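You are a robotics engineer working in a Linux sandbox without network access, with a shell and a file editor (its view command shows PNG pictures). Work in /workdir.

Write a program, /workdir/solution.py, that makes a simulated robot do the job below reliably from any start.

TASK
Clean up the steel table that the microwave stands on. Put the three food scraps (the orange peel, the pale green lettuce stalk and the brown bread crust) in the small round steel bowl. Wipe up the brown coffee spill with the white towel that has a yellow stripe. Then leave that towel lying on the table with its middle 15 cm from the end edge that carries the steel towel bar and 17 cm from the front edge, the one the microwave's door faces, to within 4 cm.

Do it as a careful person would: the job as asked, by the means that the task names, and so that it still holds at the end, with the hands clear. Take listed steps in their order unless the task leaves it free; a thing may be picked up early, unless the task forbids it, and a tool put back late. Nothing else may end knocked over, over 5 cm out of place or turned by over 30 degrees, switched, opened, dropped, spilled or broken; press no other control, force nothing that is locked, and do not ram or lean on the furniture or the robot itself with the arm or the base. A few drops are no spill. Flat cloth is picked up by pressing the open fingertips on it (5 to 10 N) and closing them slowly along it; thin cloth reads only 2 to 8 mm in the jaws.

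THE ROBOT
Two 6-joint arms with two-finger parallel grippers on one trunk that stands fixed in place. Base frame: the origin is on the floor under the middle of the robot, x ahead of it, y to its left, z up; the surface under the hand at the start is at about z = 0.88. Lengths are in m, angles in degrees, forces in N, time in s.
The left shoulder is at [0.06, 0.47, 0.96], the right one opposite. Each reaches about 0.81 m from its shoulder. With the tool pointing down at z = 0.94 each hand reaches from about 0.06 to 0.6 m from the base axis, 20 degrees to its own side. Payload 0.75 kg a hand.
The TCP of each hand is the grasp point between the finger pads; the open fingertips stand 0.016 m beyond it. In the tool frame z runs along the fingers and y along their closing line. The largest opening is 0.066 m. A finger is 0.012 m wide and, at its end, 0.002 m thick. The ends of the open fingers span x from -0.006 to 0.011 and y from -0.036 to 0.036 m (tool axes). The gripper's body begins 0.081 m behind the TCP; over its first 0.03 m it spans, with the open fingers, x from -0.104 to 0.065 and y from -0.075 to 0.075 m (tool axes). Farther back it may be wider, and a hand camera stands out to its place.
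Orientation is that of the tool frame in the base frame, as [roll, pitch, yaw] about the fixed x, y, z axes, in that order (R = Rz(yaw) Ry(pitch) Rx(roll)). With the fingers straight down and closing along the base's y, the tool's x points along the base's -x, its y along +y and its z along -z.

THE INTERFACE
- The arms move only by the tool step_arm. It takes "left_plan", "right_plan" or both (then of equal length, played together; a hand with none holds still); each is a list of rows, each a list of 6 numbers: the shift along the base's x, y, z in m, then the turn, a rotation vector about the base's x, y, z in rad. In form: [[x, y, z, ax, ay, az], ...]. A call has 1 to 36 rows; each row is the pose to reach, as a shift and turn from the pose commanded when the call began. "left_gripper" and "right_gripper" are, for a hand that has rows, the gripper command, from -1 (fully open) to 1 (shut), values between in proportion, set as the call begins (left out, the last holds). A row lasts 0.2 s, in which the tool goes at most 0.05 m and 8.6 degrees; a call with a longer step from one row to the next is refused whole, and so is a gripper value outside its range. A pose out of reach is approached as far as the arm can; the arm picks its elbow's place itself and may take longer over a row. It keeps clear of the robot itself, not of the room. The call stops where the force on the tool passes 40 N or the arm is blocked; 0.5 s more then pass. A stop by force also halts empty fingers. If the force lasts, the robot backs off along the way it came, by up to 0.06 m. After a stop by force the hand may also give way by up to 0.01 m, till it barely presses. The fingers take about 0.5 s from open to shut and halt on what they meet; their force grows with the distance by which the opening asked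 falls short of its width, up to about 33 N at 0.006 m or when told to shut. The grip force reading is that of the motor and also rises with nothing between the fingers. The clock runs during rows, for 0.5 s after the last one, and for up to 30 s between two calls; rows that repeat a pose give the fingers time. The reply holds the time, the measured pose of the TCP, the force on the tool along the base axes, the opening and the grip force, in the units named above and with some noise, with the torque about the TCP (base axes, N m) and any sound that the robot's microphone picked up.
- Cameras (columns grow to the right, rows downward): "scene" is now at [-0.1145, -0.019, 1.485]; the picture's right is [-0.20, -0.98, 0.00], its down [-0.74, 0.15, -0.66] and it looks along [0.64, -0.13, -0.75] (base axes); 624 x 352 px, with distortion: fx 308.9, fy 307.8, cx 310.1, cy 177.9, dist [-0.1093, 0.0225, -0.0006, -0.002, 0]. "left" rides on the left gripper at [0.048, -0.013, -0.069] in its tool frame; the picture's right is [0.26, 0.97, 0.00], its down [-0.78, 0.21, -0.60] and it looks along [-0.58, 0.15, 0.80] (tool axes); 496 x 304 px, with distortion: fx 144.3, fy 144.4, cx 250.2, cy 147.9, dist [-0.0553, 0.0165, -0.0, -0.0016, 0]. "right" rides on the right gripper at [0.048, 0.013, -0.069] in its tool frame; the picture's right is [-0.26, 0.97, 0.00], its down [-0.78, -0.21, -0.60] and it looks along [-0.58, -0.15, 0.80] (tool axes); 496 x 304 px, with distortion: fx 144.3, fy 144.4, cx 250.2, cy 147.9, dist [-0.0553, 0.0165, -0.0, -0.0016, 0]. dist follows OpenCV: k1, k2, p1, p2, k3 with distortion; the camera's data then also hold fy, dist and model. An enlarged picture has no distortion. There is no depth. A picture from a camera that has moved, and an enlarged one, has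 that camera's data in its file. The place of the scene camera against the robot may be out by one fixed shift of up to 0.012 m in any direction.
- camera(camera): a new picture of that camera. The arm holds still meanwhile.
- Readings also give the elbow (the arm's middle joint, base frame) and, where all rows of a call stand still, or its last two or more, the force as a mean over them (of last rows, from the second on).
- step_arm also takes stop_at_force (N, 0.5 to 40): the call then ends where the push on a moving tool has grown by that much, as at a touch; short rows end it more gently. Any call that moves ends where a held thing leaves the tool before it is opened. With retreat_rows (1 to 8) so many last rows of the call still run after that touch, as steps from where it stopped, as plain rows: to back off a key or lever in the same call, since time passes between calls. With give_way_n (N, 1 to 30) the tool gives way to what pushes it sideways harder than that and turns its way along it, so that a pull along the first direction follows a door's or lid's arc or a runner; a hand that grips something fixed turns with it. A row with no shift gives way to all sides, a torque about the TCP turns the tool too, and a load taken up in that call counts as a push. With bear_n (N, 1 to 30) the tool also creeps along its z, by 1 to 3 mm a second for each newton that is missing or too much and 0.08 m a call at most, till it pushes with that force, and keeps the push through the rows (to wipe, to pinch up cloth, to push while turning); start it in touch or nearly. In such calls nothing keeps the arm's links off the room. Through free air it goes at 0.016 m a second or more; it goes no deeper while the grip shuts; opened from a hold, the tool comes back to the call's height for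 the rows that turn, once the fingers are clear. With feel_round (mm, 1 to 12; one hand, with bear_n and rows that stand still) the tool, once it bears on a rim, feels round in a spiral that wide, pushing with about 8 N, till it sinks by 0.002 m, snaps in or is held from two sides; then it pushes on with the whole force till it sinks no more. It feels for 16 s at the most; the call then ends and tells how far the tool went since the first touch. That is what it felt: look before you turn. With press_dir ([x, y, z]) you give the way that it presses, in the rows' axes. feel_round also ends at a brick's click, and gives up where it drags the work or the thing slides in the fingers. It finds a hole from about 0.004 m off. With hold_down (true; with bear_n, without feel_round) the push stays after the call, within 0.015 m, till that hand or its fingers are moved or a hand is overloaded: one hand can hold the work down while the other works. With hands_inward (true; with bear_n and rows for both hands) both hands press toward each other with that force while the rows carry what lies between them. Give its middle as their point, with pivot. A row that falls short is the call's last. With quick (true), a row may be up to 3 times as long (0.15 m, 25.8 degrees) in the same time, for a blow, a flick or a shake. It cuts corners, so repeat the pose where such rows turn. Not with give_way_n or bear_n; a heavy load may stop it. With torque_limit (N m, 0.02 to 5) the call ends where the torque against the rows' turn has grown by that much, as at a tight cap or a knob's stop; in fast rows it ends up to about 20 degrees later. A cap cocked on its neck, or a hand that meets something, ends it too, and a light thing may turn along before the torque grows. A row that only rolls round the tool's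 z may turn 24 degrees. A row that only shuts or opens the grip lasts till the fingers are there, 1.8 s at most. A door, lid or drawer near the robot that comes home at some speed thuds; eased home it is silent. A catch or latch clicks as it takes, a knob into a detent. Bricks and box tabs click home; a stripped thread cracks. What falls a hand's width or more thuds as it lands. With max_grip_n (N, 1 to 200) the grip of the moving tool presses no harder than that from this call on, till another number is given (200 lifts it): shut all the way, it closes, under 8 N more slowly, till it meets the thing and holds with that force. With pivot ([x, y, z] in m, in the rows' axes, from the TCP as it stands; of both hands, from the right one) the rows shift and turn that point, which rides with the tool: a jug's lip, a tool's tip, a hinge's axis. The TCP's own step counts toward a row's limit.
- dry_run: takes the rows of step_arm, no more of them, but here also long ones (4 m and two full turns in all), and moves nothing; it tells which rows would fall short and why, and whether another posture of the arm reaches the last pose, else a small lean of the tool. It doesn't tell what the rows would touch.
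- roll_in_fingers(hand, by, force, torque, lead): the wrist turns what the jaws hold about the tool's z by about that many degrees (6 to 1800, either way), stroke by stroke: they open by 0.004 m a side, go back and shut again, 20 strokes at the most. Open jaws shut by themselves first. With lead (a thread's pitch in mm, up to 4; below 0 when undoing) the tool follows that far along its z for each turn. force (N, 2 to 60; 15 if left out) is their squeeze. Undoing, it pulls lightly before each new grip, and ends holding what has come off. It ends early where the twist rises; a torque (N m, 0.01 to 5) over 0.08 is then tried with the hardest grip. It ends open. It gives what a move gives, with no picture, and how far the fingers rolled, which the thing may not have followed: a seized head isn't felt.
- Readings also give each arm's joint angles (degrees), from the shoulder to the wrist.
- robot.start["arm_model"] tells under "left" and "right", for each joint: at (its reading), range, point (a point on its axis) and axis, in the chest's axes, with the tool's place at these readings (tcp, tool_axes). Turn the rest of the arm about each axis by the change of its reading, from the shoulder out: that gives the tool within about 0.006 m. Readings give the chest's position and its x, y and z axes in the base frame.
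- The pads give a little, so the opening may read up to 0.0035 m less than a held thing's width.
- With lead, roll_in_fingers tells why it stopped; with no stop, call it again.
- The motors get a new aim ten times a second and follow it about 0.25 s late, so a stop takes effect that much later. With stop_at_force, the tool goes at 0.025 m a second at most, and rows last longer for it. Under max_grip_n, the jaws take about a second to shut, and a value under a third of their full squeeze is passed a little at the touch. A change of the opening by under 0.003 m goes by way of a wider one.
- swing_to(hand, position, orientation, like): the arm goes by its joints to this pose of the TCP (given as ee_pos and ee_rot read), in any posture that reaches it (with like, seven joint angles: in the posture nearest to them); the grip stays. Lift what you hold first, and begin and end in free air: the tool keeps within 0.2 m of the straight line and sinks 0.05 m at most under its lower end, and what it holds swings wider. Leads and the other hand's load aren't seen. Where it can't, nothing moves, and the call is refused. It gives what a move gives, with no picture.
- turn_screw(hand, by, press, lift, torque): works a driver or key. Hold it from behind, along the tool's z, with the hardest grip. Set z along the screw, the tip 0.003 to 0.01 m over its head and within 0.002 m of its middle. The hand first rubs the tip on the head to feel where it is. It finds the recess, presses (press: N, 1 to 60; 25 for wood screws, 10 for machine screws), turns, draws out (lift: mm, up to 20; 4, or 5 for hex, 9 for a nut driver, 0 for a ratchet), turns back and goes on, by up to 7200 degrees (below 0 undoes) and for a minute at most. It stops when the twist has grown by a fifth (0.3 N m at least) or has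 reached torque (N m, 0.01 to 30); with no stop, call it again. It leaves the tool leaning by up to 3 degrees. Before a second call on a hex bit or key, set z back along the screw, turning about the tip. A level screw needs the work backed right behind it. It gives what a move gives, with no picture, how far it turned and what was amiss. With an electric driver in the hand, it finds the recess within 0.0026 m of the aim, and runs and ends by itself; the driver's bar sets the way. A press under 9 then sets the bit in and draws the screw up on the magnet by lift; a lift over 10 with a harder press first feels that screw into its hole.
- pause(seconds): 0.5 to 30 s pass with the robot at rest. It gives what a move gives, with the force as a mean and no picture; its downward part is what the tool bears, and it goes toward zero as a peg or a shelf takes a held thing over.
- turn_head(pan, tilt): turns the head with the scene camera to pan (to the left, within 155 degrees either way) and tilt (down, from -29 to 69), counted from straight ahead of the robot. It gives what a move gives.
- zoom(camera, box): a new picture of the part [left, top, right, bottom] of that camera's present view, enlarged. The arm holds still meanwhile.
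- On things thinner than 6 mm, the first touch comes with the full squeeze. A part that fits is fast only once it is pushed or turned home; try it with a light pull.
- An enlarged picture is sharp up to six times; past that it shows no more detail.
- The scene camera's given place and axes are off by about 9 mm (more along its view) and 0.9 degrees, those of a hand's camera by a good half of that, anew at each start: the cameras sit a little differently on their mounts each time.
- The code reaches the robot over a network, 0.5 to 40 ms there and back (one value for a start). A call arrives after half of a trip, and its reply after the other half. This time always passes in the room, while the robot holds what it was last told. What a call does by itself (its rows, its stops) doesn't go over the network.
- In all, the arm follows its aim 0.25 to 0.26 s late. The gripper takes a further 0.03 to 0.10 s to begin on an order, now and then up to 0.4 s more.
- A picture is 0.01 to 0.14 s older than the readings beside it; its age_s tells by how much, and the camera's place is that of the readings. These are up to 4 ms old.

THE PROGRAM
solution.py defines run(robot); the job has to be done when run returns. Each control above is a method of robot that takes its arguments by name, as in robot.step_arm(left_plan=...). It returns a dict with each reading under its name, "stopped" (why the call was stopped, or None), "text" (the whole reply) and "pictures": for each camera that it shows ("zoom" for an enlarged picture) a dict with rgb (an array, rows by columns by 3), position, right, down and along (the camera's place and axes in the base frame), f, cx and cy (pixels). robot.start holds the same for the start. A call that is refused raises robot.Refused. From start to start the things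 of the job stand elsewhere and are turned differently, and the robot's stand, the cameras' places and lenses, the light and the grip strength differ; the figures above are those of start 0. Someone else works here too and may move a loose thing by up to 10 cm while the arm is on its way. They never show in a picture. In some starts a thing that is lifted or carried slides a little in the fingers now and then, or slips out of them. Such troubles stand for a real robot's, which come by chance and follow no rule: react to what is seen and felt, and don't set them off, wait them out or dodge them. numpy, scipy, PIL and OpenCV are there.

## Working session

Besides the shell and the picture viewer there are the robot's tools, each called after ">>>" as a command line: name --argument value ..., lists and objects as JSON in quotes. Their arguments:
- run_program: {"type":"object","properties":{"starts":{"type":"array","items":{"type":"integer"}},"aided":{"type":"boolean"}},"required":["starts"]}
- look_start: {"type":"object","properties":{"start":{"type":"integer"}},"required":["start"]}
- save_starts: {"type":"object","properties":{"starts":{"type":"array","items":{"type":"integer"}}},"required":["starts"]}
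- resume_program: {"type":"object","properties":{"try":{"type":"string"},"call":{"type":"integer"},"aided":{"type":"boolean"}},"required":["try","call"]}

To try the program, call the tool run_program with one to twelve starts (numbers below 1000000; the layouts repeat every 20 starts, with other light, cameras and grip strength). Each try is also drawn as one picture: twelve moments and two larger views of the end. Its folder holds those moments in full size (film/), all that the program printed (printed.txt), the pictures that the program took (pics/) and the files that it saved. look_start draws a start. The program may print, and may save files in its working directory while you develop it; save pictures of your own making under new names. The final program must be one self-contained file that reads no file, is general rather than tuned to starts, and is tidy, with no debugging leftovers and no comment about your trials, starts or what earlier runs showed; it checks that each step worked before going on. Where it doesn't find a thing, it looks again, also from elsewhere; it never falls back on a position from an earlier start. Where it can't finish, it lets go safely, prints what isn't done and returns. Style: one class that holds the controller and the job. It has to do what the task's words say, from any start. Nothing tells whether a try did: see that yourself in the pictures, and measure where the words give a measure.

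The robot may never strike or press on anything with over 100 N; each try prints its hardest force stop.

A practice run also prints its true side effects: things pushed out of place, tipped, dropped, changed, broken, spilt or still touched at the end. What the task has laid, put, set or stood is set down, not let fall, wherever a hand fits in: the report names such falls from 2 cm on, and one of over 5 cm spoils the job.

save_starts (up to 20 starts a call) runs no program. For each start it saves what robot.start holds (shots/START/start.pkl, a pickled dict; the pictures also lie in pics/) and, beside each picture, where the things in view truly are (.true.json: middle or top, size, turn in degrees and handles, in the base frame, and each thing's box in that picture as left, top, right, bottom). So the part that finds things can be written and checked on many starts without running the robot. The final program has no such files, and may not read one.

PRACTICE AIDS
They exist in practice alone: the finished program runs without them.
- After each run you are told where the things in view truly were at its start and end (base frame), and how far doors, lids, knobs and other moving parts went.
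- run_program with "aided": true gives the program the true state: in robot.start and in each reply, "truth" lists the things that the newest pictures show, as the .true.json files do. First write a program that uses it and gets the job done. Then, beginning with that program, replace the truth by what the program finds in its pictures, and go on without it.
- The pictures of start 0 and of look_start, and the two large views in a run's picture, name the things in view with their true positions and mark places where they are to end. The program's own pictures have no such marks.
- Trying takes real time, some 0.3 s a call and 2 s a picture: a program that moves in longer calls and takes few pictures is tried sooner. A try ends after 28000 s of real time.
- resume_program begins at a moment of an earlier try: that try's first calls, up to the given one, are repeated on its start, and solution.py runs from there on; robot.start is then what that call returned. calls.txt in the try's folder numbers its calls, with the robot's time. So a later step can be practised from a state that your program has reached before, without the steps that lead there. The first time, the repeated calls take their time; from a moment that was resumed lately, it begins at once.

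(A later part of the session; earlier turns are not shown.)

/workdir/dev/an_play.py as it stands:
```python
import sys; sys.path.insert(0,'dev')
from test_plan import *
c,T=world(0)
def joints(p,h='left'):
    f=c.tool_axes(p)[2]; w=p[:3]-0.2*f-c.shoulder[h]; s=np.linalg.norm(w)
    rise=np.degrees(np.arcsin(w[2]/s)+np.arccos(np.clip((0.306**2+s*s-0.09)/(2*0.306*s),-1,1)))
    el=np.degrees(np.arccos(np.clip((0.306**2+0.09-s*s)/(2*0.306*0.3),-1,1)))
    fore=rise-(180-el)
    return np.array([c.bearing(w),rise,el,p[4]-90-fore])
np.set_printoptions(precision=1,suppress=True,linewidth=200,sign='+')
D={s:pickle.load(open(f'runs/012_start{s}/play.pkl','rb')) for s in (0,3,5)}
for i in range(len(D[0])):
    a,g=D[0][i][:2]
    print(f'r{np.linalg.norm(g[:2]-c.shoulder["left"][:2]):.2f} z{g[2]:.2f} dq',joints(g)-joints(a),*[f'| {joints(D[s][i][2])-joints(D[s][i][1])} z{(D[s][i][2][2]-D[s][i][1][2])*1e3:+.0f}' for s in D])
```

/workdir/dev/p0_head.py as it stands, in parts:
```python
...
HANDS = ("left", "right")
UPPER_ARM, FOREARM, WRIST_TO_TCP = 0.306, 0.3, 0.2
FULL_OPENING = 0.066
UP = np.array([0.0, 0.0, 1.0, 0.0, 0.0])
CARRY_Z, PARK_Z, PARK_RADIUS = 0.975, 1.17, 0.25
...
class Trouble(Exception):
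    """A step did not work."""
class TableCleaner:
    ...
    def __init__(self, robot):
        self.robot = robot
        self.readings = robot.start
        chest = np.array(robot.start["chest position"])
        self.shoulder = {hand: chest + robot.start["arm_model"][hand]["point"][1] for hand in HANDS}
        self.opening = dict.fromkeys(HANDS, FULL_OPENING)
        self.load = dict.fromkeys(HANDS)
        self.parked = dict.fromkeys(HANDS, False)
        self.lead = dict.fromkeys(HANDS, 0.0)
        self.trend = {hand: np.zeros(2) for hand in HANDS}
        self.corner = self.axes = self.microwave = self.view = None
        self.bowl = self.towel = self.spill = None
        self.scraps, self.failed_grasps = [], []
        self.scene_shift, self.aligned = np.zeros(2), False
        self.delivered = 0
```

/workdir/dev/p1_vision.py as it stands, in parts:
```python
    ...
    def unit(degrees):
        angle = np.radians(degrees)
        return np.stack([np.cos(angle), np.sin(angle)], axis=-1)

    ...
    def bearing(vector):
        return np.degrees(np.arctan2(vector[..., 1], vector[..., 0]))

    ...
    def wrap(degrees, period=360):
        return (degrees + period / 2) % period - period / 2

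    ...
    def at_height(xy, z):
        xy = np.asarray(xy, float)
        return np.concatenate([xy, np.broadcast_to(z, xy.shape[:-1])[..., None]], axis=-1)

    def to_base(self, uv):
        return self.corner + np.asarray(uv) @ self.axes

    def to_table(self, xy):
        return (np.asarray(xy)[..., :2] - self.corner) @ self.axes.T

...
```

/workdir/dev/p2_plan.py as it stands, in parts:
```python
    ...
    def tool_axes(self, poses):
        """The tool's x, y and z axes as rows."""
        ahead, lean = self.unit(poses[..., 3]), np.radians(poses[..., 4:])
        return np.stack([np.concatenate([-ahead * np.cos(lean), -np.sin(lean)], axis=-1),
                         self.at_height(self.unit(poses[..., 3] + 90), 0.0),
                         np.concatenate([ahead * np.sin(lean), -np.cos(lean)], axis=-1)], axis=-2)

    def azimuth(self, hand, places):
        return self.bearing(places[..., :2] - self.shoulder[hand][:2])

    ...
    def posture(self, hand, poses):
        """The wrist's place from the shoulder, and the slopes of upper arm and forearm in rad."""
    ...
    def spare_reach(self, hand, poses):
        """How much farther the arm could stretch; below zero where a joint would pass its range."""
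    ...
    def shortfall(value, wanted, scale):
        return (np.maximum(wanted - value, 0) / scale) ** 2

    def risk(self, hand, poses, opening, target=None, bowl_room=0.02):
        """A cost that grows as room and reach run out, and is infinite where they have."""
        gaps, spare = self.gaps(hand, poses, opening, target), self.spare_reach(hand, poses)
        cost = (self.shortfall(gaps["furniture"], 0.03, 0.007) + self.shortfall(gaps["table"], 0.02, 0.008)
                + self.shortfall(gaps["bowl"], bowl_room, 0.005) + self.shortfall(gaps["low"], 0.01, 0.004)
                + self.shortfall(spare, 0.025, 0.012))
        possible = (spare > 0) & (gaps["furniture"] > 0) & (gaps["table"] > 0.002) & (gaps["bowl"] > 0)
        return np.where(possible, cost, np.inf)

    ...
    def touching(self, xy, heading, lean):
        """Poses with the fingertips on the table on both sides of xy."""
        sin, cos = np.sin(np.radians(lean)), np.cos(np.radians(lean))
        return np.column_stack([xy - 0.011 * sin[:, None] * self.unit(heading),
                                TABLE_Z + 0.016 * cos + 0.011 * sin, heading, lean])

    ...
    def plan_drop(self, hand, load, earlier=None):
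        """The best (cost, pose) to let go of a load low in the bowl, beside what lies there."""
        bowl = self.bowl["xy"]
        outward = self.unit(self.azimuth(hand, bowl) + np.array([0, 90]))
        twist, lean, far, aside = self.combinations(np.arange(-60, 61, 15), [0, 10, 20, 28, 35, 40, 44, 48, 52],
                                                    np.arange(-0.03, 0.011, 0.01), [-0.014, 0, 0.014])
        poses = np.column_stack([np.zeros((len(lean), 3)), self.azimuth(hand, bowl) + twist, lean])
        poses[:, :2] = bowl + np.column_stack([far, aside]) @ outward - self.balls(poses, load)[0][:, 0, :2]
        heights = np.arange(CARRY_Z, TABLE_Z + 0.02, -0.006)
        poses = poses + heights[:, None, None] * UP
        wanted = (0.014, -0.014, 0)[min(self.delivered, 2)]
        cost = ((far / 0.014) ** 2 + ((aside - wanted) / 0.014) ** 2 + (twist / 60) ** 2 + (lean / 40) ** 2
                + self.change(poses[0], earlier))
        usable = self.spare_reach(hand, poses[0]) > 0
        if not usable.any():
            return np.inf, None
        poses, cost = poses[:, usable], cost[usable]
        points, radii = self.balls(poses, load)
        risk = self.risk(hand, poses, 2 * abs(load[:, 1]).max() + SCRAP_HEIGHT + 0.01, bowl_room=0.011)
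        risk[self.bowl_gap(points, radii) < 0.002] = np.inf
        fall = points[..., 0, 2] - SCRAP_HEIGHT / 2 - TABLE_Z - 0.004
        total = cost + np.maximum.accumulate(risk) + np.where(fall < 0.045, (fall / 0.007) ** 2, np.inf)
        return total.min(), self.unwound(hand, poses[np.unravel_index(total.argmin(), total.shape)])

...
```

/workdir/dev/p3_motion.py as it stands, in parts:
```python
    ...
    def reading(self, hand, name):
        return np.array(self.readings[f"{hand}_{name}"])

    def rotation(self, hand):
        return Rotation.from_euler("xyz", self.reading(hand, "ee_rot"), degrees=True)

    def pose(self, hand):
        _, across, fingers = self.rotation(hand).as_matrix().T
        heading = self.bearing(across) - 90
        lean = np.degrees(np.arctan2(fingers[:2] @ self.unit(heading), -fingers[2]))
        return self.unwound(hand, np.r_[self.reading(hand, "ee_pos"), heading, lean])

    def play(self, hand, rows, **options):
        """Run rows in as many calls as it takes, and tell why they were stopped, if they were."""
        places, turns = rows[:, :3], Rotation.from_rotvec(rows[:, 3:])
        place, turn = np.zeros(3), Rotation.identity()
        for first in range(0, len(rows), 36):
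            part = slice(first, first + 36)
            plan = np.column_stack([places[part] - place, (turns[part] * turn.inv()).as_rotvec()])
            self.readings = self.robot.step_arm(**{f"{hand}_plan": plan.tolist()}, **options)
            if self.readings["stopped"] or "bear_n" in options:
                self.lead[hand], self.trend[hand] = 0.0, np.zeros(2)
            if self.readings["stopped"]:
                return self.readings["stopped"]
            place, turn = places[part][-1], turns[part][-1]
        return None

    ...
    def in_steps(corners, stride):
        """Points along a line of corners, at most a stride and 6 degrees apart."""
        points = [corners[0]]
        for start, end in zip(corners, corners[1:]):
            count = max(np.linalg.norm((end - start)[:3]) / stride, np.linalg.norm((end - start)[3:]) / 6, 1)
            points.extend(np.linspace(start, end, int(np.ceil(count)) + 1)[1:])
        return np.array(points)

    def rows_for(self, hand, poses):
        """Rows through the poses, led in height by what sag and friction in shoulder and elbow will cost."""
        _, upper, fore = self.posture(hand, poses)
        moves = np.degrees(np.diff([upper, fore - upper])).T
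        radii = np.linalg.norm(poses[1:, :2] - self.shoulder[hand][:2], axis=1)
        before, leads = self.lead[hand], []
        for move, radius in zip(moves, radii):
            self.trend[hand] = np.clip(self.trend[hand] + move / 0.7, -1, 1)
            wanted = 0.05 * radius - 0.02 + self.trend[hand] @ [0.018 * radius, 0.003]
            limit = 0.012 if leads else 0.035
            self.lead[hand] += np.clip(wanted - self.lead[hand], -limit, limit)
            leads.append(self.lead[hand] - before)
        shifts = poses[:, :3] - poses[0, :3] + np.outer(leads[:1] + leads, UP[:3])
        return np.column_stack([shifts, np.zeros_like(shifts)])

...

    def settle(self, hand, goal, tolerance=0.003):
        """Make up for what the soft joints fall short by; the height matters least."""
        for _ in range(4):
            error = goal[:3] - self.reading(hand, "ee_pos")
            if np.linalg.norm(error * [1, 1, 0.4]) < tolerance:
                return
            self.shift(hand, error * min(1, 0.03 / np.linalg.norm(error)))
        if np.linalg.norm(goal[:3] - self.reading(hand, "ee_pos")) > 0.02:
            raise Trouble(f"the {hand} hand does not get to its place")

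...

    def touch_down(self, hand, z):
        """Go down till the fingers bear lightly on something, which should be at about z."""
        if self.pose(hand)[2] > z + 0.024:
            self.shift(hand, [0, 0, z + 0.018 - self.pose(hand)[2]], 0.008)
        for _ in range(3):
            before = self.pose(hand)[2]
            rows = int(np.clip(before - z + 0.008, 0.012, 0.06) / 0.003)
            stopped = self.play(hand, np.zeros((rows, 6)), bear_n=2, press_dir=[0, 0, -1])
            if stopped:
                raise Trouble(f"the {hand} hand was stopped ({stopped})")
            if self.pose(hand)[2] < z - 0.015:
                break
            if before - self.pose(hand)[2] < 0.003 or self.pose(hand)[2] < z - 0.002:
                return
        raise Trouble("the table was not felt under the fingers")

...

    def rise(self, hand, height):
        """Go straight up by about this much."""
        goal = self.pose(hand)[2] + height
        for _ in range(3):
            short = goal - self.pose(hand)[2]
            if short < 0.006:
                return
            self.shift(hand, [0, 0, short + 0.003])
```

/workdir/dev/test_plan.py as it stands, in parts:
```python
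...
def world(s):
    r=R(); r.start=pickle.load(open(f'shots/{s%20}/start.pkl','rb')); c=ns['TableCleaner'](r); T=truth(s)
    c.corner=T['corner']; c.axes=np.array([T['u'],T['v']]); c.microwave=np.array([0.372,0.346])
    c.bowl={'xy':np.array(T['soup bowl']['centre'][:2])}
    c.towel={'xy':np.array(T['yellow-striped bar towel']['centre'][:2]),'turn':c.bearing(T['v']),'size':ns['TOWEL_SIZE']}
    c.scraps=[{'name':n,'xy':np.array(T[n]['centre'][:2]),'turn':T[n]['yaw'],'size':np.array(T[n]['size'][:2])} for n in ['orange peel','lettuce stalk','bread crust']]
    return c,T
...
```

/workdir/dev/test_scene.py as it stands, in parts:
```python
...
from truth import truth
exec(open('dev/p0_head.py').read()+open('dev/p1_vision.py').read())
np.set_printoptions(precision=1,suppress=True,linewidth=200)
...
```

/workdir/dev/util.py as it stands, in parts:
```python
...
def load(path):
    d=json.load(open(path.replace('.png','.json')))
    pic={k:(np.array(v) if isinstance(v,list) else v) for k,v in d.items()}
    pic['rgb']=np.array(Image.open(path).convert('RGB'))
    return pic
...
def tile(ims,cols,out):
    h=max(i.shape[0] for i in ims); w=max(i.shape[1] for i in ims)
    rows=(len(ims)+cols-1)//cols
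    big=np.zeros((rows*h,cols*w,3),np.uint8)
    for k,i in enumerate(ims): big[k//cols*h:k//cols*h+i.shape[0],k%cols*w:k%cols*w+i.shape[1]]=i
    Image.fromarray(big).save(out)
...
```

```bash
cd /workdir && python3 dev/an_play.py | cut -c1-170
```

```text
r0.30 z1.12 dq [ -0.2 +33.1 -42.8 +10.1] | [+0.1 -1.5 +1.7 -1.4] z+1 | [-0.  -1.2 +1.  -0. ] z-1 | [+0.1 -1.1 +1.5 -1.7] z+2
r0.30 z1.12 dq [-24.1  +0.   +0.   +0. ] | [+0.3 -0.1 +0.5 -1.3] z+2 | [+0.3 +0.4 +0.1 -0.5] z+3 | [+0.3 +0.1 +0.7 -1.6] z+4
r0.29 z1.02 dq [ +0.   +2.1 -21.3 +19.2] | [+0.1 -0.7 +1.3 -1.7] z+3 | [+0.2 -0.7 +0.9 -0.7] z+1 | [-0.2 -0.3 +1.2 -1.9] z+5
r0.33 z1.02 dq [+0.  -7.5 +7.8 -0.3] | [-0.  +1.2 -0.4 -1.1] z+5 | [+0.  +1.  -0.7 -0.2] z+2 | [-0.1 +1.3 -0.2 -1.2] z+6
r0.33 z0.99 dq [+0.  -1.1 -4.6 +5.7] | [-0.  +1.4 +0.6 -1.3] z+11 | [+0.  +1.1 +0.6 -0.8] z+9 | [-0.1 +1.5 +0.7 -1.7] z+12
r0.33 z1.02 dq [+0.  +1.1 +4.6 -5.7] | [-0.  +0.3 -0.7 -0.6] z-2 | [+0.  -0.1 -0.9 +0.5] z-5 | [-0.1 +0.3 -0.2 -0.8] z+1
r0.30 z1.02 dq [+0.  +5.6 -5.9 +0.3] | [-0.2 -0.9 +1.2 -1.2] z+2 | [+0.1 -0.8 +0.6 +0.1] z-1 | [-0.2 -0.5 +1.1 -1.3] z+3
r0.33 z1.02 dq [+0.  -5.6 +5.9 -0.3] | [-0.1 +1.5 -0.7 -0.9] z+5 | [-0.  +1.1 -1.2 +0.3] z-0 | [-0.1 +1.4 -0.4 -0.9] z+6
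r0.30 z1.02 dq [+0.  +5.6 -5.9 +0.3] | [-0.1 -0.9 +1.  -1.1] z+1 | [+0.2 -0.9 +0.5 +0.1] z-2 | [-0.2 -0.7 +1.3 -1.4] z+3
r0.30 z0.99 dq [+0.  -1.2 -4.7 +5.8] | [-0.1 +0.4 +0.9 -1.5] z+7 | [+0.  +0.4 +0.4 -0.2] z+4 | [-0.1 +0.6 +1.  -1.9] z+8
r0.30 z0.99 dq [+3. +0. +0. +0.] | [-0.1 +0.5 +0.6 -1.1] z+6 | [-0.3 +0.4 +0.2 -0.1] z+3 | [-0.1 +0.7 +0.7 -1.6] z+7
r0.30 z0.99 dq [-3. +0. +0. +0.] | [+0.3 +0.4 +0.6 -1.1] z+5 | [+0.3 +0.5 +0.1 -0. ] z+3 | [+0.1 +0.7 +0.7 -1.6] z+7
r0.30 z1.02 dq [+0.  +1.2 +4.7 -5.8] | [+0.1 -0.7 -0.3 -0.7] z-5 | [+0.2 -0.6 -0.9 +0.4] z-8 | [-0.1 -0.1 -0.2 -0.8] z-2
r0.30 z1.02 dq [+0. +0. +0. +0.] | [+0.1 -0.7 -0.1 -1. ] z-4 | [+0.1 -0.6 -0.6 +0.2] z-7 | [-0.1 -0.1 +0.  -1.1] z-0
r0.46 z1.02 dq [ +0.  -30.9 +39.5  -8.7] | [+0.1 +0.9 -0.9 -0.5] z+2 | [-0.1 +1.1 -1.7 +0.6] z-0 | [+0.  +1.  -1.  -0.2] z+3
r0.50 z1.02 dq [ +0.   -9.7 +15.5  -5.8] | [+0.  +1.  -1.3 -0.2] z+2 | [-0.1 +1.1 -2.1 +1. ] z-2 | [-0.  +1.  -1.2 -0.1] z+2
r0.50 z0.99 dq [+0.  +0.4 -6.3 +6. ] | [-0.  +0.4 +0.5 -1.2] z+6 | [-0.2 +0.6 -0.5 +0.2] z+3 | [-0.1 +0.3 +0.5 -1.1] z+6
r0.50 z1.02 dq [+0.  -0.4 +6.3 -6. ] | [-0.  +0.6 -0.4 -0.6] z+3 | [-0.1 +0.6 -1.8 +1.2] z-4 | [-0.  +0.8 -1.1 +0. ] z+1
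r0.47 z1.02 dq [ +0.   +7.4 -12.   +4.6] | [-0.1 -2.3 +1.7 -1.5] z-10 | [-0.  -2.  +0.5 -0. ] z-14 | [-0.1 -1.6 +0.7 -1. ] z-10
r0.50 z1.02 dq [ +0.   -7.4 +12.   -4.6] | [-0.1 +0.8 -0.7 -0.6] z+4 | [-0.1 +0.3 -0.9 +0.4] z-2 | [-0.1 +1.1 -1.4 -0.1] z+3
r0.47 z1.02 dq [ +0.   +7.4 -12.   +4.6] | [-0.1 -2.2 +1.7 -1.5] z-10 | [-0.  -2.5 +1.5 -0.5] z-13 | [-0.1 -1.7 +1.  -1.2] z-8
r0.47 z0.99 dq [+0.  -0.2 -5.4 +5.6] | [-0.1 -1.6 +1.  -1.6] z-8 | [-0.  -1.7 +0.5 -0.1] z-11 | [-0.1 -1.1 +0.5 -1.3] z-6
r0.47 z0.99 dq [+3. +0. +0. +0.] | [-0.4 -1.5 +0.5 -1.2] z-9 | [-0.5 -1.8 +0.5 -0.1] z-12 | [-0.3 -0.9 -0.3 -0.6] z-9
r0.47 z0.99 dq [-3. +0. +0. +0.] | [+0.2 -1.4 +0.4 -1.2] z-9 | [+0.  -1.7 +0.3 +0. ] z-12 | [+0.2 -0.9 -0.3 -0.7] z-8
r0.47 z1.02 dq [+0.  +0.2 +5.4 -5.6] | [+0.1 -1.4 -0.9 -0.5] z-16 | [-0.1 -1.9 -0.9 +0.7] z-20 | [+0.1 -1.  -1.1 +0.1] z-14
r0.47 z1.02 dq [+0. +0. +0. +0.] | [+0.1 -1.1 -0.7 -0.4] z-12 | [-0.1 -1.9 -0.7 +0.5] z-19 | [+0.1 -1.  -0.7 -0.3] z-12
r0.56 z1.02 dq [ +0.   -2.   -0.2 +26.2] | [+0.1 +0.9 -0.3 -0.8] z+6 | [-0.2 +0.2 -0.6 -0.1] z-2 | [+0.1 +0.7 +0.2 -1.4] z+7
r0.60 z1.02 dq [ +0.  -10.3 +17.1  -6.9] | [+0.1 +1.2 -2.1 +0.5] z-1 | [-0.2 +0.5 -1.6 +0.7] z-4 | [+0.2 +1.  -1.4 +0. ] z+1
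r0.60 z0.99 dq [+0.  +0.4 -6.4 +6. ] | [+0.1 +0.6 -0.6 -0.4] z+2 | [-0.2 -0.  -0.4 +0. ] z-3 | [+0.1 +0.3 -0.1 -0.8] z+2
r0.60 z1.02 dq [+0.  -0.4 +6.4 -6. ] | [+0.1 +1.  -2.1 +0.6] z-3 | [-0.3 +0.3 -2.6 +1.4] z-12 | [+0.1 +0.9 -1.6 +0.3] z-1
r0.57 z1.02 dq [ +0.   +7.9 -13.4  +5.4] | [+0.  -1.8 +0.1 -0.5] z-18 | [-0.2 -2.  -0.3 +0.4] z-21 | [+0.  -1.6 +0.4 -1. ] z-14
r0.60 z1.02 dq [ +0.   -7.9 +13.4  -5.4] | [+0.1 +1.3 -2.4 +0.6] z-1 | [-0.2 +1.  -2.8 +1.6] z-6 | [+0.  +1.1 -1.6 +0.1] z+1
r0.57 z1.02 dq [ +0.   +7.9 -13.4  +5.4] | [-0.  -2.  +0.4 -0.5] z-18 | [-0.1 -1.9 -0.3 +0.5] z-20 | [+0.  -1.8 +0.8 -1.1] z-14
r0.57 z0.99 dq [+0.  -0.3 -5.3 +5.5] | [+0.  -1.4 -0.1 -0.6] z-15 | [-0.2 -1.3 -0.  +0.2] z-13 | [-0.  -1.  -0.2 -0.7] z-12
r0.57 z0.99 dq [+3. -0. +0. -0.] | [-0.2 -1.2 -0.8 -0.2] z-18 | [-0.3 -1.3 -0.4 +0.5] z-15 | [-0.2 -1.  -0.5 -0.5] z-13
r0.57 z0.99 dq [-3. +0. -0. +0.] | [+0.1 -1.2 -0.9 -0.1] z-18 | [+0.  -1.3 -0.5 +0.5] z-15 | [+0.2 -1.  -0.3 -0.6] z-13
r0.57 z1.02 dq [+0.  +0.3 +5.3 -5.5] | [-0.1 -1.1 -2.  +0.5] z-24 | [+0.  -1.6 -1.7 +1.1] z-25 | [+0.1 -1.2 -0.6 -0.6] z-17
r0.57 z1.02 dq [+0. +0. +0. +0.] | [-0.  -1.2 -1.6 +0.1] z-22 | [-0.  -1.6 -1.3 +0.9] z-23 | [+0.1 -1.2 -0.3 -0.8] z-15
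r0.66 z1.02 dq [ +0.   -7.   +3.4 +25.6] | [+0.2 +1.  -1.4 -0.9] z-1 | [-0.  +0.2 -1.5 +0.3] z-8 | [+0.2 +0.7 -0.9 -1.3] z-2
r0.70 z1.02 dq [ +0.  -12.4 +22.4  -9.9] | [+0.3 +1.4 -2.6 +0.5] z-2 | [-0.1 +0.4 -2.  +1.1] z-7 | [+0.2 +1.2 -2.5 +0.6] z-3
r0.70 z0.99 dq [+0.  +0.7 -7.  +6.3] | [+0.3 +0.6 -1.3 -0.1] z-2 | [-0.1 -0.2 -0.8 +0.6] z-7 | [+0.1 +0.2 -1.  -0.3] z-6
r0.70 z1.02 dq [+0.  -0.7 +7.  -6.3] | [+0.3 +1.2 -3.4 +1.3] z-9 | [-0.1 +0.2 -2.1 +1.3] z-11 | [+0.2 +1.  -2.2 +0.6] z-4
r0.67 z1.02 dq [ +0.   +9.8 -17.8  +8. ] | [+0.2 -2.  -0.3 -0.3] z-26 | [-0.1 -2.2 -0.4 +0.5] z-27 | [+0.1 -1.8 -0.  -0.6] z-23
r0.70 z1.02 dq [ +0.   -9.8 +17.8  -8. ] | [+0.3 +1.6 -3.2 +0.9] z-3 | [-0.1 +0.6 -2.5 +1.5] z-8 | [+0.2 +1.6 -3.3 +1.1] z-3
r0.67 z1.02 dq [ +0.   +9.8 -17.8  +8. ] | [+0.3 -2.3 +0.3 -0.6] z-26 | [-0.1 -2.6 +0.2 +0.3] z-28 | [+0.1 -1.9 -0.1 -0.6] z-24
r0.67 z0.99 dq [+0.  -0.5 -4.8 +5.3] | [+0.3 -1.5 +0.3 -0.8] z-17 | [-0.1 -1.6 -0.3 +0.2] z-21 | [+0.1 -1.  -0.6 -0.6] z-17
r0.67 z0.99 dq [+3. +0. +0. -0.] | [+0.  -1.4 -0.3 -0.3] z-19 | [-0.3 -1.7 -0.5 +0.5] z-23 | [-0.  -0.9 -0.9 -0.2] z-18
r0.67 z0.99 dq [-3. +0. -0. +0.] | [+0.1 -1.4 -0.8 -0.1] z-22 | [-0.1 -1.6 -1.  +0.7] z-24 | [+0.3 -0.9 -0.8 -0.5] z-18
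r0.67 z1.02 dq [+0.  +0.5 +4.8 -5.3] | [+0.1 -1.9 -2.  +0.8] z-35 | [-0.1 -1.8 -2.  +1.1] z-34 | [+0.3 -1.4 -1.  -0.3] z-25
r0.67 z1.02 dq [+0. +0. +0. +0.] | [+0.1 -1.9 -1.8 +0.5] z-34 | [-0.2 -1.7 -1.9 +1. ] z-33 | [+0.3 -1.3 -0.8 -0.6] z-23
r0.30 z1.12 dq [ +0.  +46.8 -35.  -57.7] | [-0.  -1.5 +1.6 -0.7] z+1 | [+0.3 -1.2 +0.8 +0.5] z-2 | [-0.1 -0.9 +1.4 -0.8] z+3
```

```bash
cd /workdir && python3 - <<'EOF'
import re
p='dev/p3_motion.py'; s=open(p).read()
a=s.index("    def rows_for(self"); b=s.index("    def settle(self")
s=s[:a]+'''    def leads(self, hand, poses):
        """Shifts and turns by which the aim runs ahead of the poses, for sag and friction in shoulder and elbow."""
        wrist, upper, fore = self.posture(hand, poses)
        from_shoulder = poses[:, :3] - self.shoulder[hand]
        elbow = UPPER_ARM * self.at_height(self.unit(self.bearing(wrist)) * np.cos(upper)[:, None], np.sin(upper))
        axis = self.at_height(self.unit(self.bearing(wrist) - 90), 0.0)
        angles = [self.lead[hand]]
        for move, place in zip(np.degrees(np.diff([upper, fore - upper])).T, from_shoulder[1:]):
            self.trend[hand] = np.clip(self.trend[hand] + move / 0.7, -1, 1)
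            wanted = SAG_PER_METRE * (np.linalg.norm(place[:2]) - SAG_FROM) + FRICTION_LAG * self.trend[hand]
            limit = 0.6 if len(angles) > 1 else 2.2
            angles.append(angles[-1] + np.clip(wanted - angles[-1], -limit, limit))
        self.lead[hand] = angles[-1]
        at_shoulder, at_elbow = np.radians(angles).T[..., None]
        leads = np.hstack([np.cross(axis, at_shoulder * from_shoulder + at_elbow * (from_shoulder - elbow)),
                           axis * (at_shoulder + at_elbow)])
        return np.vstack([leads[1], leads[1:]]) - leads[0]

    def follow(self, hand, waypoints, stride=0.035, **options):
        """Go through poses; a stop is a trouble unless a touch was asked for."""
        self.parked[hand] = False
        poses = self.in_steps([self.pose(hand), *waypoints], stride)
        leads = self.leads(hand, poses)
        frames = Rotation.from_matrix(self.tool_axes(poses).transpose(0, 2, 1))
        turns = Rotation.from_rotvec(leads[:, 3:]) * frames * self.rotation(hand).inv()
        rows = np.hstack([poses[:, :3] - poses[0, :3] + leads[:, :3], turns.as_rotvec()])
        stopped = self.play(hand, rows, **options)
        if stopped and "stop_at_force" not in options:
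            raise Trouble(f"the {hand} hand was stopped ({stopped})")
        return stopped

    def shift(self, hand, by, stride=0.015, **options):
        """Move without turning."""
        return self.follow(hand, [self.pose(hand) + np.r_[by, 0, 0]], stride, **options)

'''+s[b:]
s=s.replace("self.lead[hand], self.trend[hand] = 0.0, np.zeros(2)","self.lead[hand], self.trend[hand] = np.zeros(2), np.zeros(2)")
a=s.index("    def touch_down(self"); b=s.index("    def rise(self")
s=s[:a]+'''    def descend(self, hand, pose):
        """Go down the last bit, to where the fingertips just meet the table; the soft joints keep that gentle."""
        self.follow(hand, [pose], 0.006)
        for _ in range(2):
            error = pose[:3] - self.reading(hand, "ee_pos")
            if np.linalg.norm(error[:2]) > 0.004 or error[2] < -0.003:
                self.shift(hand, np.clip(error, -0.005, 0.005), 0.006)
        if self.pose(hand)[2] > pose[2] + 0.009:
            raise Trouble("the fingers touched something above the table")

    def lower(self, hand, pose):
        """Go down gently to a pose, or less far if something is touched; friction alone stops a move as it begins."""
        self.shift(hand, [0, 0, -0.012], 0.006)
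        for force in (7, 9, 11):
            before = self.pose(hand)[2]
            if before < pose[2] + 0.004:
                return
            touched = self.follow(hand, [pose], 0.005, stop_at_force=force)
            progress = before - self.pose(hand)[2]
            if touched and progress > 0.007:
                return
            if touched:
                self.shift(hand, [0, 0, -0.004], 0.004)
                if before - self.pose(hand)[2] < progress + 0.0015:
                    self.shift(hand, [0, 0, 0.003])
                    return

'''+s[b:]
open(p,'w').write(s)
p='dev/p0_head.py'; s=open(p).read()
s=s.replace("        self.lead = dict.fromkeys(HANDS, 0.0)\n","        self.lead = {hand: np.zeros(2) for hand in HANDS}\n")
s=s.replace("FULL_OPENING = 0.066\n","""# Shoulder and elbow trail their aims by degrees: under the arm's weight, and against their motion.
SAG_FROM, SAG_PER_METRE, FRICTION_LAG = np.array([0.35, 0.42]), np.array([1.3, 4.5]), np.array([1.45, 1.15])
FULL_OPENING = 0.066
""")
open(p,'w').write(s)
p='dev/p2_plan.py'; s=open(p).read()
s=s.replace("+ self.shortfall(spare, 0.025, 0.012))","+ self.shortfall(spare, 0.04, 0.012))")
s=s.replace("possible = (spare > 0) &","possible = (spare > 0.008) &")
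s=s.replace("[0, 10, 20, 28, 35, 40, 44, 48, 52],","[0, 10, 20, 28, 35, 40, 45, 50, 55, 60, 65],")
s=s.replace("cost = ((far / 0.014) ** 2 +","cost = (((far + 0.004) / 0.016) ** 2 +")
open(p,'w').write(s)
EOF
python3 dev/test_plan.py | cut -c1-190
```

```text
start 0
   ora | l 4.7 rel-9 sk0 L28 w66 f266 b168 l47 drop 9.7 L50 z0.909 | r 0.4 rel-16 sk-0 L20 w66 f255 b195 l59 drop inf
   let | l -- | r 1.0 rel-24 sk5 L32 w66 f62 b223 l27 drop inf
   bre | l -- | r 1.2 rel11 sk0 L36 w66 f112 b182 l32 drop inf
   relay 7.8 [  0.512  -0.09    0.899 -30.     40.   ] [0.258 0.098] t 1.2
start 1
   ora | l 4.1 rel-40 sk10 L48 w66 f115 b39 l62 drop 2.7 L28 z0.915 | r 0.0 rel11 sk0 L0 w66 f149 b82 l63 drop 4.1 L28 z0.909
   let | l -- | r 0.2 rel44 sk0 L0 w66 f192 b166 l23 drop 5.8 L28 z0.915
   bre | l 32.9 rel29 sk-20 L48 w58 f63 b2 l40 drop 2.4 L28 z0.915 | r 1.1 rel-47 sk0 L28 w66 f36 b19 l67 drop 2.9 L28 z0.909
   relay 0.0 [ 0.333 -0.     0.896  0.     0.   ] [0.51  0.105] t 4.3
start 2
   ora | l 14.6 rel8 sk-5 L48 w66 f187 b79 l74 drop 2.4 L20 z0.915 | r 0.0 rel-10 sk-0 L0 w66 f133 b141 l54 drop 3.1 L10 z0.909
   let | l -- | r 0.5 rel4 sk-0 L24 w66 f34 b100 l47 drop 2.0 L20 z0.909
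   bre | l -- | r 0.3 rel-30 sk0 L8 w66 f30 b172 l37 drop 2.7 L10 z0.909
   relay 1.0 [  0.358  -0.05    0.896 120.      0.   ] [0.46 0.13] t 4.2
start 3
   ora | l 2.1 rel15 sk-0 L48 w66 f303 b43 l53 drop 10.6 L55 z0.915 | r 0.9 rel-85 sk0 L0 w66 f197 b29 l50 drop 5.5 L28 z0.909
   let | l -- | r 0.1 rel-27 sk-0 L0 w66 f60 b64 l35 drop 6.4 L35 z0.915
   bre | l -- | r 3.4 rel-47 sk-0 L48 w66 f31 b41 l40 drop 3.2 L40 z0.909
   relay 98.1 [  0.448  -0.164   0.896 120.      0.   ] [0.26  0.055] t 2.5
start 4
   ora | l 3.2 rel-21 sk10 L48 w66 f169 b175 l73 drop 2.7 L28 z0.915 | r 0.2 rel37 sk0 L0 w66 f186 b240 l79 drop 32.6 L60 z0.927
   let | l 1.0 rel-79 sk5 L12 w66 f92 b29 l103 drop 1.6 L0 z0.909 | r 0.7 rel-9 sk0 L28 w66 f126 b67 l94 drop 29.7 L65 z0.927
   bre | l 1.7 rel2 sk0 L44 w66 f54 b125 l42 drop 2.1 L0 z0.915 | r 0.5 rel-1 sk0 L20 w66 f28 b198 l80 drop 35.2 L60 z0.933
   relay 0.3 [ 0.383 -0.027  0.897 90.     8.   ] [0.433 0.105] t 4.0
start 5
   ora | l 2.6 rel64 sk-10 L40 w66 f295 b225 l30 drop 8.1 L50 z0.915 | r 0.4 rel-31 sk0 L20 w66 f260 b197 l41 drop inf
   let | l -- | r 0.3 rel-21 sk0 L16 w66 f53 b219 l57 drop inf
   bre | l -- | r 10.7 rel16 sk-20 L48 w66 f28 b111 l20 drop inf
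   relay 2.0 [  0.484  -0.063   0.899 105.     24.   ] [0.258 0.109] t 1.3
start 6
   ora | l 0.6 rel55 sk-0 L16 w66 f207 b143 l121 drop 1.9 L0 z0.909 | r 0.7 rel-78 sk0 L0 w66 f173 b133 l94 drop 12.2 L50 z0.915
   let | l 10.3 rel53 sk-35 L48 w66 f121 b104 l16 drop 3.4 L20 z0.921 | r 0.1 rel-17 sk-0 L8 w66 f38 b116 l89 drop 10.7 L50 z0.915
   bre | l 11.0 rel62 sk-25 L48 w66 f33 b30 l30 drop 3.0 L28 z0.915 | r 2.7 rel-7 sk-0 L48 w66 f29 b62 l18 drop 8.4 L50 z0.909
   relay 0.0 [ 0.333 -0.     0.896  0.     0.   ] [0.41  0.105] t 3.8
start 7
   ora | l 10.7 rel21 sk5 L48 w66 f180 b14 l25 drop 3.5 L35 z0.909 | r 1.1 rel20 sk0 L36 w66 f99 b63 l21 drop 24.4 L60 z0.927
   let | l -- | r 0.1 rel-10 sk0 L8 w66 f119 b122 l10 drop 28.3 L60 z0.927
   bre | l -- | r 0.6 rel-43 sk0 L16 w66 f67 b148 l23 drop 27.5 L60 z0.927
   relay 1.6 [  0.467  -0.045   0.899 105.     24.   ] [0.258 0.084] t 1.5
start 8
   ora | l -- | r 0.1 rel-21 sk0 L0 w66 f56 b91 l44 drop 2.8 L0 z0.909
   let | l -- | r 8.9 rel-43 sk-0 L36 w43 f257 b118 l1 drop 1.9 L20 z0.915
   bre | l 6.9 rel10 sk-10 L44 w66 f25 b13 l88 drop 2.6 L10 z0.915 | r 1.2 rel15 sk0 L36 w66 f33 b51 l39 drop 2.2 L0 z0.915
   relay 1.1 [ 0.308  0.072  0.898 90.    16.   ] [0.582 0.08 ] t 3.8
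start 9
   ora | l -- | r 0.1 rel-31 sk0 L0 w66 f155 b148 l26 drop 3.6 L20 z0.909
   let | l -- | r 0.3 rel-48 sk0 L0 w66 f106 b139 l15 drop 3.2 L20 z0.909
   bre | l -- | r 0.8 rel43 sk0 L20 w66 f28 b122 l46 drop 2.7 L20 z0.909
   relay 0.4 [ 0.306 -0.     0.897  0.     8.   ] [0.51  0.078] t 3.3
start 10
   ora | l 5.1 rel25 sk-0 L32 w66 f231 b201 l18 drop 4.0 L40 z0.909 | r 0.4 rel20 sk5 L16 w66 f192 b198 l10 drop inf
   let | l 4.6 rel68 sk-20 L44 w66 f307 b244 l13 drop 3.8 L40 z0.909 | r 0.3 rel-20 sk-0 L12 w50 f263 b195 l12 drop inf
   bre | l -- | r 3.5 rel-1 sk-5 L44 w66 f24 b252 l53 drop inf
   relay 4.0 [ 0.519  0.004  0.899 90.    48.   ] [0.329 0.086] t 1.8
start 11
   ora | l 0.4 rel-60 sk0 L0 w66 f221 b46 l61 drop 2.8 L0 z0.909 | r --
   let | l 0.5 rel-62 sk0 L0 w66 f51 b94 l24 drop 2.2 L0 z0.909 | r --
   bre | l 9.4 rel-19 sk5 L48 w66 f21 b10 l68 drop 3.1 L20 z0.909 | r --
   relay inf [0.283 0.25  0.896 0.    0.   ] [0.06  0.055] t 2.9
start 12
   ora | l 10.0 rel-25 sk5 L48 w66 f196 b84 l16 drop 2.4 L20 z0.915 | r 0.4 rel-54 sk0 L0 w66 f192 b148 l34 drop 6.2 L28 z0.909
   let | l -- | r 0.5 rel-61 sk0 L0 w66 f147 b128 l24 drop 6.5 L35 z0.915
   bre | l -- | r 1.4 rel10 sk0 L40 w66 f33 b91 l43 drop 3.1 L35 z0.909
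   relay 0.4 [ 0.356 -0.     0.897  0.     8.   ] [0.46  0.078] t 3.0
start 13
   ora | l 2.1 rel-16 sk0 L48 w66 f193 b113 l57 drop 2.3 L20 z0.915 | r 0.3 rel50 sk0 L0 w66 f204 b159 l75 drop 8.8 L45 z0.915
   let | l 3.0 rel16 sk-10 L48 w66 f116 b32 l17 drop 2.8 L35 z0.915 | r 0.7 rel-71 sk0 L8 w66 f62 b82 l34 drop 7.8 L45 z0.915
   bre | l 2.8 rel-1 sk0 L20 w66 f90 b15 l44 drop 2.2 L10 z0.909 | r 0.3 rel-14 sk0 L12 w66 f66 b45 l15 drop 6.1 L45 z0.909
   relay 0.3 [ 0.38   0.023  0.898 30.    16.   ] [0.483 0.102] t 4.0
start 14
   ora | l 1.8 rel-29 sk5 L44 w66 f166 b130 l18 drop 2.4 L20 z0.915 | r 0.1 rel26 sk0 L0 w66 f192 b174 l26 drop 9.6 L45 z0.915
   let | l 4.7 rel22 sk-20 L48 w66 f154 b143 l20 drop 3.1 L35 z0.915 | r 0.5 rel-63 sk0 L0 w66 f99 b204 l31 drop 9.1 L45 z0.915
   bre | l 4.0 rel77 sk-10 L32 w66 f38 b28 l139 drop 2.5 L20 z0.909 | r 1.5 rel-11 sk0 L40 w66 f42 b33 l127 drop 4.9 L45 z0.909
   relay 0.0 [ 0.333 -0.     0.896  0.     0.   ] [0.41  0.105] t 3.9
start 15
   ora | l 7.0 rel-30 sk20 L44 w66 f251 b15 l59 drop 7.6 L45 z0.909 | r 0.2 rel32 sk0 L8 w66 f195 b72 l57 drop 11.1 L50 z0.915
   let | l -- | r 0.7 rel12 sk0 L28 w66 f54 b82 l59 drop 9.0 L50 z0.915
   bre | l -- | r 1.3 rel46 sk0 L32 w66 f41 b260 l122 drop 8.7 L50 z0.915
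   relay 19.2 [  0.512  -0.09    0.899 -30.     48.   ] [0.308 0.097] t 1.5
start 16
   ora | l 6.1 rel-30 sk0 L44 w66 f45 b19 l72 drop 2.7 L0 z0.915 | r 0.2 rel-44 sk0 L0 w66 f30 b78 l47 drop 3.6 L20 z0.909
   let | l -- | r 0.1 rel35 sk0 L0 w66 f118 b152 l63 drop 3.2 L20 z0.909
   bre | l 0.3 rel8 sk0 L16 w66 f32 b30 l131 drop 2.0 L0 z0.909 | r 1.3 rel1 sk0 L36 w66 f32 b19 l88 drop 2.7 L28 z0.909
   relay 0.6 [ 0.308 -0.05   0.896 90.     0.   ] [0.46 0.08] t 4.2
start 17
   ora | l 7.8 rel-28 sk5 L48 w66 f237 b67 l70 drop 11.7 L55 z0.915 | r 0.8 rel-34 sk0 L28 w66 f212 b145 l29 drop inf
   let | l -- | r 0.1 rel-4 sk-0 L12 w66 f148 b172 l26 drop inf
   bre | l -- | r 13.3 rel3 sk-20 L48 w66 f17 b154 l57 drop inf
   relay 22.0 [  0.463  -0.074   0.898 -30.     16.   ] [0.234 0.052] t 1.0
start 18
   ora | l 6.1 rel2 sk-0 L48 w66 f194 b99 l9 drop 2.7 L0 z0.915 | r 5.6 rel-113 sk0 L0 w66 f189 b165 l9 drop 5.2 L35 z0.909
   let | l 5.7 rel9 sk-10 L48 w66 f134 b68 l8 drop 2.6 L35 z0.915 | r 0.9 rel-83 sk0 L0 w66 f111 b142 l11 drop 6.4 L35 z0.915
   bre | l 30.9 rel26 sk20 L48 w66 f8 b2 l179 drop 2.8 L28 z0.915 | r --
   relay 0.0 [ 0.333 -0.     0.896 45.     0.   ] [0.41  0.105] t 3.8
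start 19
   ora | l 0.7 rel75 sk0 L0 w66 f126 b73 l38 drop 2.8 L0 z0.909 | r 0.7 rel-52 sk0 L20 w66 f170 b90 l39 drop 24.2 L60 z0.927
   let | l 0.2 rel-28 sk0 L8 w66 f93 b77 l24 drop 1.6 L0 z0.909 | r 0.3 rel37 sk0 L12 w66 f94 b100 l30 drop 20.6 L55 z0.921
   bre | l 0.2 rel-27 sk0 L4 w66 f30 b37 l24 drop 2.6 L0 z0.909 | r 1.9 rel-40 sk0 L44 w66 f88 b39 l9 drop 18.7 L60 z0.921
   relay 0.4 [  0.333  -0.075   0.896 120.      0.   ] [0.335 0.105] t 4.3
```

```bash
cd /workdir && cat > dev/t3.py <<'EOF'
import sys; sys.path.insert(0,'dev')
from test_plan import *
for s in range(20):
    c,T=world(s); c.scraps=[]
    line=f"{s:2d} v{c.bearing(T['v']):.0f} "
    for h in ('left','right'):
        pts=c.to_base(np.array([[0.113,0.12],[0.115,0.36],[0.15,0.17]]))
        r=np.linalg.norm(pts-c.shoulder[h][:2],axis=1); az=c.azimuth(h,pts)
        if r.max()>0.75: continue
        line+=f"| {h[0]} r{r.round(2)} az-v{c.wrap(az-c.bearing(T['v'])).round(0)} "
        for L in (0,10,20,30,40):
            p=c.touching(pts,np.full(3,c.bearing(T['v'])),np.full(3,L))
            line+=f"L{L}:{c.spare_reach(h,p).min()*1e3:.0f} "
    print(line, 'bowl',c.to_table(c.bowl['xy']).round(2))
EOF
python3 dev/t3.py; ls runs/005_start2 runs/005_start2/pics runs/008_start2 runs/008_start2/pics runs/007_start2/pics| tr '\n' ' '
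```

```text
 0 v-45 | r r[0.45 0.54 0.5 ] az-v[81. 55. 76.] L0:41 L10:61 L20:80 L30:98 L40:113  bowl [0.57 0.07]
 1 v0 | r r[0.3  0.53 0.36] az-v[14.  8. 18.] L0:52 L10:87 L20:123 L30:158 L40:-1000  bowl [0.53 0.23]
 2 v0 | r r[0.3  0.53 0.36] az-v[14.  8. 18.] L0:52 L10:87 L20:123 L30:159 L40:-1000  bowl [0.55 0.06]
 3 v-45 | r r[0.36 0.5  0.42] az-v[70. 44. 66.] L0:83 L10:108 L20:133 L30:157 L40:178  bowl [0.42 0.07]
 4 v0 | r r[0.36 0.59 0.42] az-v[20. 12. 22.] L0:-5 L10:30 L20:66 L30:100 L40:133  bowl [0.69 0.14]
 5 v-45 | r r[0.44 0.52 0.49] az-v[87. 59. 81.] L0:67 L10:84 L20:101 L30:108 L40:109  bowl [0.55 0.12]
 6 v0 | r r[0.34 0.56 0.4 ] az-v[31. 18. 32.] L0:29 L10:63 L20:98 L30:131 L40:163  bowl [0.59 0.17]
 7 v-45 | r r[0.44 0.52 0.49] az-v[87. 59. 81.] L0:67 L10:84 L20:101 L30:107 L40:109  bowl [0.45 0.08]
 8 v0 | r r[0.3  0.53 0.36] az-v[14.  8. 18.] L0:52 L10:87 L20:123 L30:158 L40:-1000  bowl [0.47 0.08]
 9 v0 | r r[0.3  0.53 0.36] az-v[14.  8. 18.] L0:52 L10:87 L20:123 L30:159 L40:-1000  bowl [0.52 0.18]
10 v-45 | r r[0.44 0.52 0.49] az-v[87. 59. 81.] L0:67 L10:84 L20:101 L30:108 L40:109  bowl [0.57 0.08]
11 v0 | l r[0.33 0.55 0.36] az-v[-30. -17. -21.] L0:32 L10:66 L20:101 L30:135 L40:166  bowl [0.41 0.12]
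12 v0 | r r[0.36 0.59 0.42] az-v[20. 12. 22.] L0:-5 L10:30 L20:66 L30:100 L40:133  bowl [0.5  0.19]
13 v0 | r r[0.36 0.59 0.42] az-v[20. 12. 22.] L0:-5 L10:30 L20:66 L30:100 L40:133  bowl [0.56 0.18]
14 v0 | r r[0.34 0.56 0.4 ] az-v[31. 18. 32.] L0:29 L10:63 L20:97 L30:131 L40:162  bowl [0.59 0.1 ]
15 v-45 | r r[0.4  0.5  0.45] az-v[79. 52. 74.] L0:80 L10:101 L20:122 L30:142 L40:159  bowl [0.44 0.09]
16 v0 | r r[0.3  0.53 0.36] az-v[14.  8. 18.] L0:52 L10:87 L20:123 L30:158 L40:-1000  bowl [0.57 0.08]
17 v-45 | r r[0.45 0.54 0.5 ] az-v[81. 55. 76.] L0:41 L10:61 L20:80 L30:98 L40:113  bowl [0.53 0.09]
18 v0 | r r[0.34 0.56 0.4 ] az-v[31. 18. 32.] L0:29 L10:63 L20:98 L30:131 L40:163  bowl [0.5  0.17]
19 v0 | r r[0.34 0.56 0.4 ] az-v[31. 18. 32.] L0:29 L10:63 L20:98 L30:131 L40:163  bowl [0.64 0.15]
runs/005_start2: calls.txt film film.png pics printed.txt solution.py  runs/005_start2/pics: 000_left.json 000_left.png 000_right.json 000_right.png 000_scene.json 000_scene.png 002_scene.json 002_scene.png 003_zoom.json 003_zoom.png 006_right.json 006_right.png 010_zoom.json 010_zoom.png 016_right.json 016_right.png 017_zoom.json 017_zoom.png 020_right.json 020_right.png 021_zoom.json 021_zoom.png 023_right.json 023_right.png 024_zoom.json 024_zoom.png 026_right.json 026_right.png 027_zoom.json 027_zoom.png  runs/007_start2/pics: 037_right.json 037_right.png 039_scene.json 039_scene.png 040_zoom.json 040_zoom.png 041_zoom.json 041_zoom.png  runs/008_start2: calls.txt film film.png pics printed.txt solution.py  runs/008_start2/pics: 050_right.json 050_right.png 053_scene.json 053_scene.png 054_zoom.json 054_zoom.png 055_zoom.json 055_zoom.png 
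```

```bash
cd /workdir && python3 - <<'EOF'
import sys; sys.path.insert(0,'dev')
from util import *
fs=['005_start2/pics/003_zoom','005_start2/pics/024_zoom','007_start2/pics/040_zoom','007_start2/pics/041_zoom','008_start2/pics/054_zoom','008_start2/pics/055_zoom']
ims=[load(f'runs/{f}.png')['rgb'] for f in fs]
print([i.shape for i in ims])
tile([cv2.resize(i,None,fx=520/i.shape[1],fy=520/i.shape[1]) for i in ims],3,'/tmp/w.png')
EOF
cat runs/005_start2/solution.py | tail -60; cat runs/008_start2/printed.txt | cut -c1-200 | tail -20
```

```text
[(350, 624, 3), (350, 624, 3), (350, 624, 3), (350, 624, 3), (350, 624, 3), (350, 624, 3)]
        if extra: print('     ',extra)
    def go(s,h,p,R=None,step=0.04,grip=None,hold=0,**kw):
        d=np.array(p)-s.pos(h)
        a=np.zeros(3) if R is None else Rot.from_matrix(R@s.rot(h).T).as_rotvec()
        n=int(max(1,np.ceil(np.linalg.norm(d)/step),np.ceil(np.degrees(np.linalg.norm(a))/7)))
        rows=[list(np.r_[d,a]*(i+1)/n) for i in range(n)]
        rows+=[rows[-1]]*hold
        return s.rows(h,rows,grip,**kw)
    def rows(s,h,rows,grip=None,**kw):
        kw[h+'_plan']=[[float(x) for x in r] for r in rows]
        if grip is not None: kw[h+'_gripper']=grip
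        s.r=s.robot.step_arm(**kw)
        return s.r
    def cam(s,c):
        r=s.robot.camera(camera=c); s.truth={t['name']:t for t in r.get('truth',[])}
        return r['pictures'][c]
    def project(s,pic,P):
        d=np.atleast_2d(P)-pic['position']
        x=d@pic['right']/(d@pic['along']); y=d@pic['down']/(d@pic['along'])
        if 'dist' in pic:
            k1,k2,p1,p2,_=pic['dist']; r2=x*x+y*y; k=1+k1*r2+k2*r2*r2
            x,y=x*k+2*p1*x*y+p2*(r2+2*x*x),y*k+p1*(r2+2*y*y)+2*p2*x*y
        return np.c_[pic['f']*x+pic['cx'],pic.get('fy',pic['f'])*y+pic['cy']]
    def zoom_at(s,P,half):
        pic=s.cam('scene') if not hasattr(s,'scene') else s.scene
        s.scene=pic
        u,v=s.project(pic,np.array(P))[0]
        box=[int(max(0,u-half)),int(max(0,v-half*.56)),int(min(624,u+half)),int(min(352,v+half*.56))]
        r=s.robot.zoom(camera='scene',box=box); s.truth={t['name']:t for t in r.get('truth',[])}
        return r['pictures']['zoom']
    def ground(s,pic,uv,z=0.88):
        uv=np.atleast_2d(uv).astype(float)
        K=np.array([[pic['f'],0,pic['cx']],[0,pic.get('fy',pic['f']),pic['cy']],[0,0,1]])
        n=cv2.undistortPoints(uv[:,None],K,np.array(pic.get('dist',np.zeros(5)),float))[:,0]
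        d=n[:,:1]*pic['right']+n[:,1:]*pic['down']+pic['along']
        return pic['position']+d*((z-pic['position'][2])/d[:,2:])
    def towel(s):
        t=s.truth.get('yellow-striped bar towel')
        print('   towel',t and (t['centre'],t['corners'],t['top_z'],t['lies_open']))
def run(robot):
    b=B(robot); h='right'; t0=time.time()
    b.r=robot.turn_head(pan=-30,tilt=45)
    Z=[0.42,-0.39,0.9]
    b.zoom_at(Z,70); b.towel()
    c=[0.36,-0.397]
    b.go(h,c+[0.95],ori(0,0)); b.show(h)
    b.go(h,c+[0.92],ori(0,0)); b.show(h)
    b.cam(h)
    b.go(h,c+[0.885],step=0.005,stop_at_force=5); b.show(h,'touch')
    b.rows(h,[[0]*6]*5,bear_n=7); b.show(h,'bear')
    b.zoom_at(Z,70); b.towel()
    for g in (-0.5,0,0.5,1):
        b.rows(h,[[0]*6]*3,grip=g,bear_n=7); b.show(h,'close')
    b.cam(h); b.zoom_at(Z,70); b.towel(); print(time.time()-t0)
    b.rows(h,[[0.01*(i+1),0,0,0,0,0] for i in range(14)],bear_n=5); b.show(h,'wipe')
    b.cam(h); b.zoom_at(Z,70); b.towel(); print(time.time()-t0)
    b.rows(h,[[-0.01*(i+1),0,0,0,0,0] for i in range(14)],bear_n=5); b.show(h,'wipe')
    b.cam(h); b.zoom_at(Z,70); b.towel(); print(time.time()-t0)
    b.go(h,b.pos(h)+[0,0,0.06],step=0.02); b.show(h,'lift')
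    b.cam(h); b.zoom_at(Z,70); b.towel(); print(time.time()-t0)
slide t 57.0 [0.3572, -0.3829, 0.8998] [179.2, 2.1, -179.9] F [10.9, 6.4, 12.1]  w 0.0082 24.2 [16.2, -1.9, 0.0, 124.6, 0.2, 55.1, 16.0] 
open t 59.3 [0.3578, -0.3829, 0.901] [179.1, 2.2, -179.9] F [-3.5, -0.7, 2.2] [-2.79, -0.97, 2.06] w 0.0649 0.0 [16.2, -1.9, 0.0, 124.5, 0.3, 55.1, 15.9] 
   towel ([0.344, -0.38, 0.885], [[0.43, -0.452, 0.883], [0.431, -0.314, 0.881], [0.258, -0.309, 0.881], [0.258, -0.458, 0.885]], 0.9, 0.26)
```

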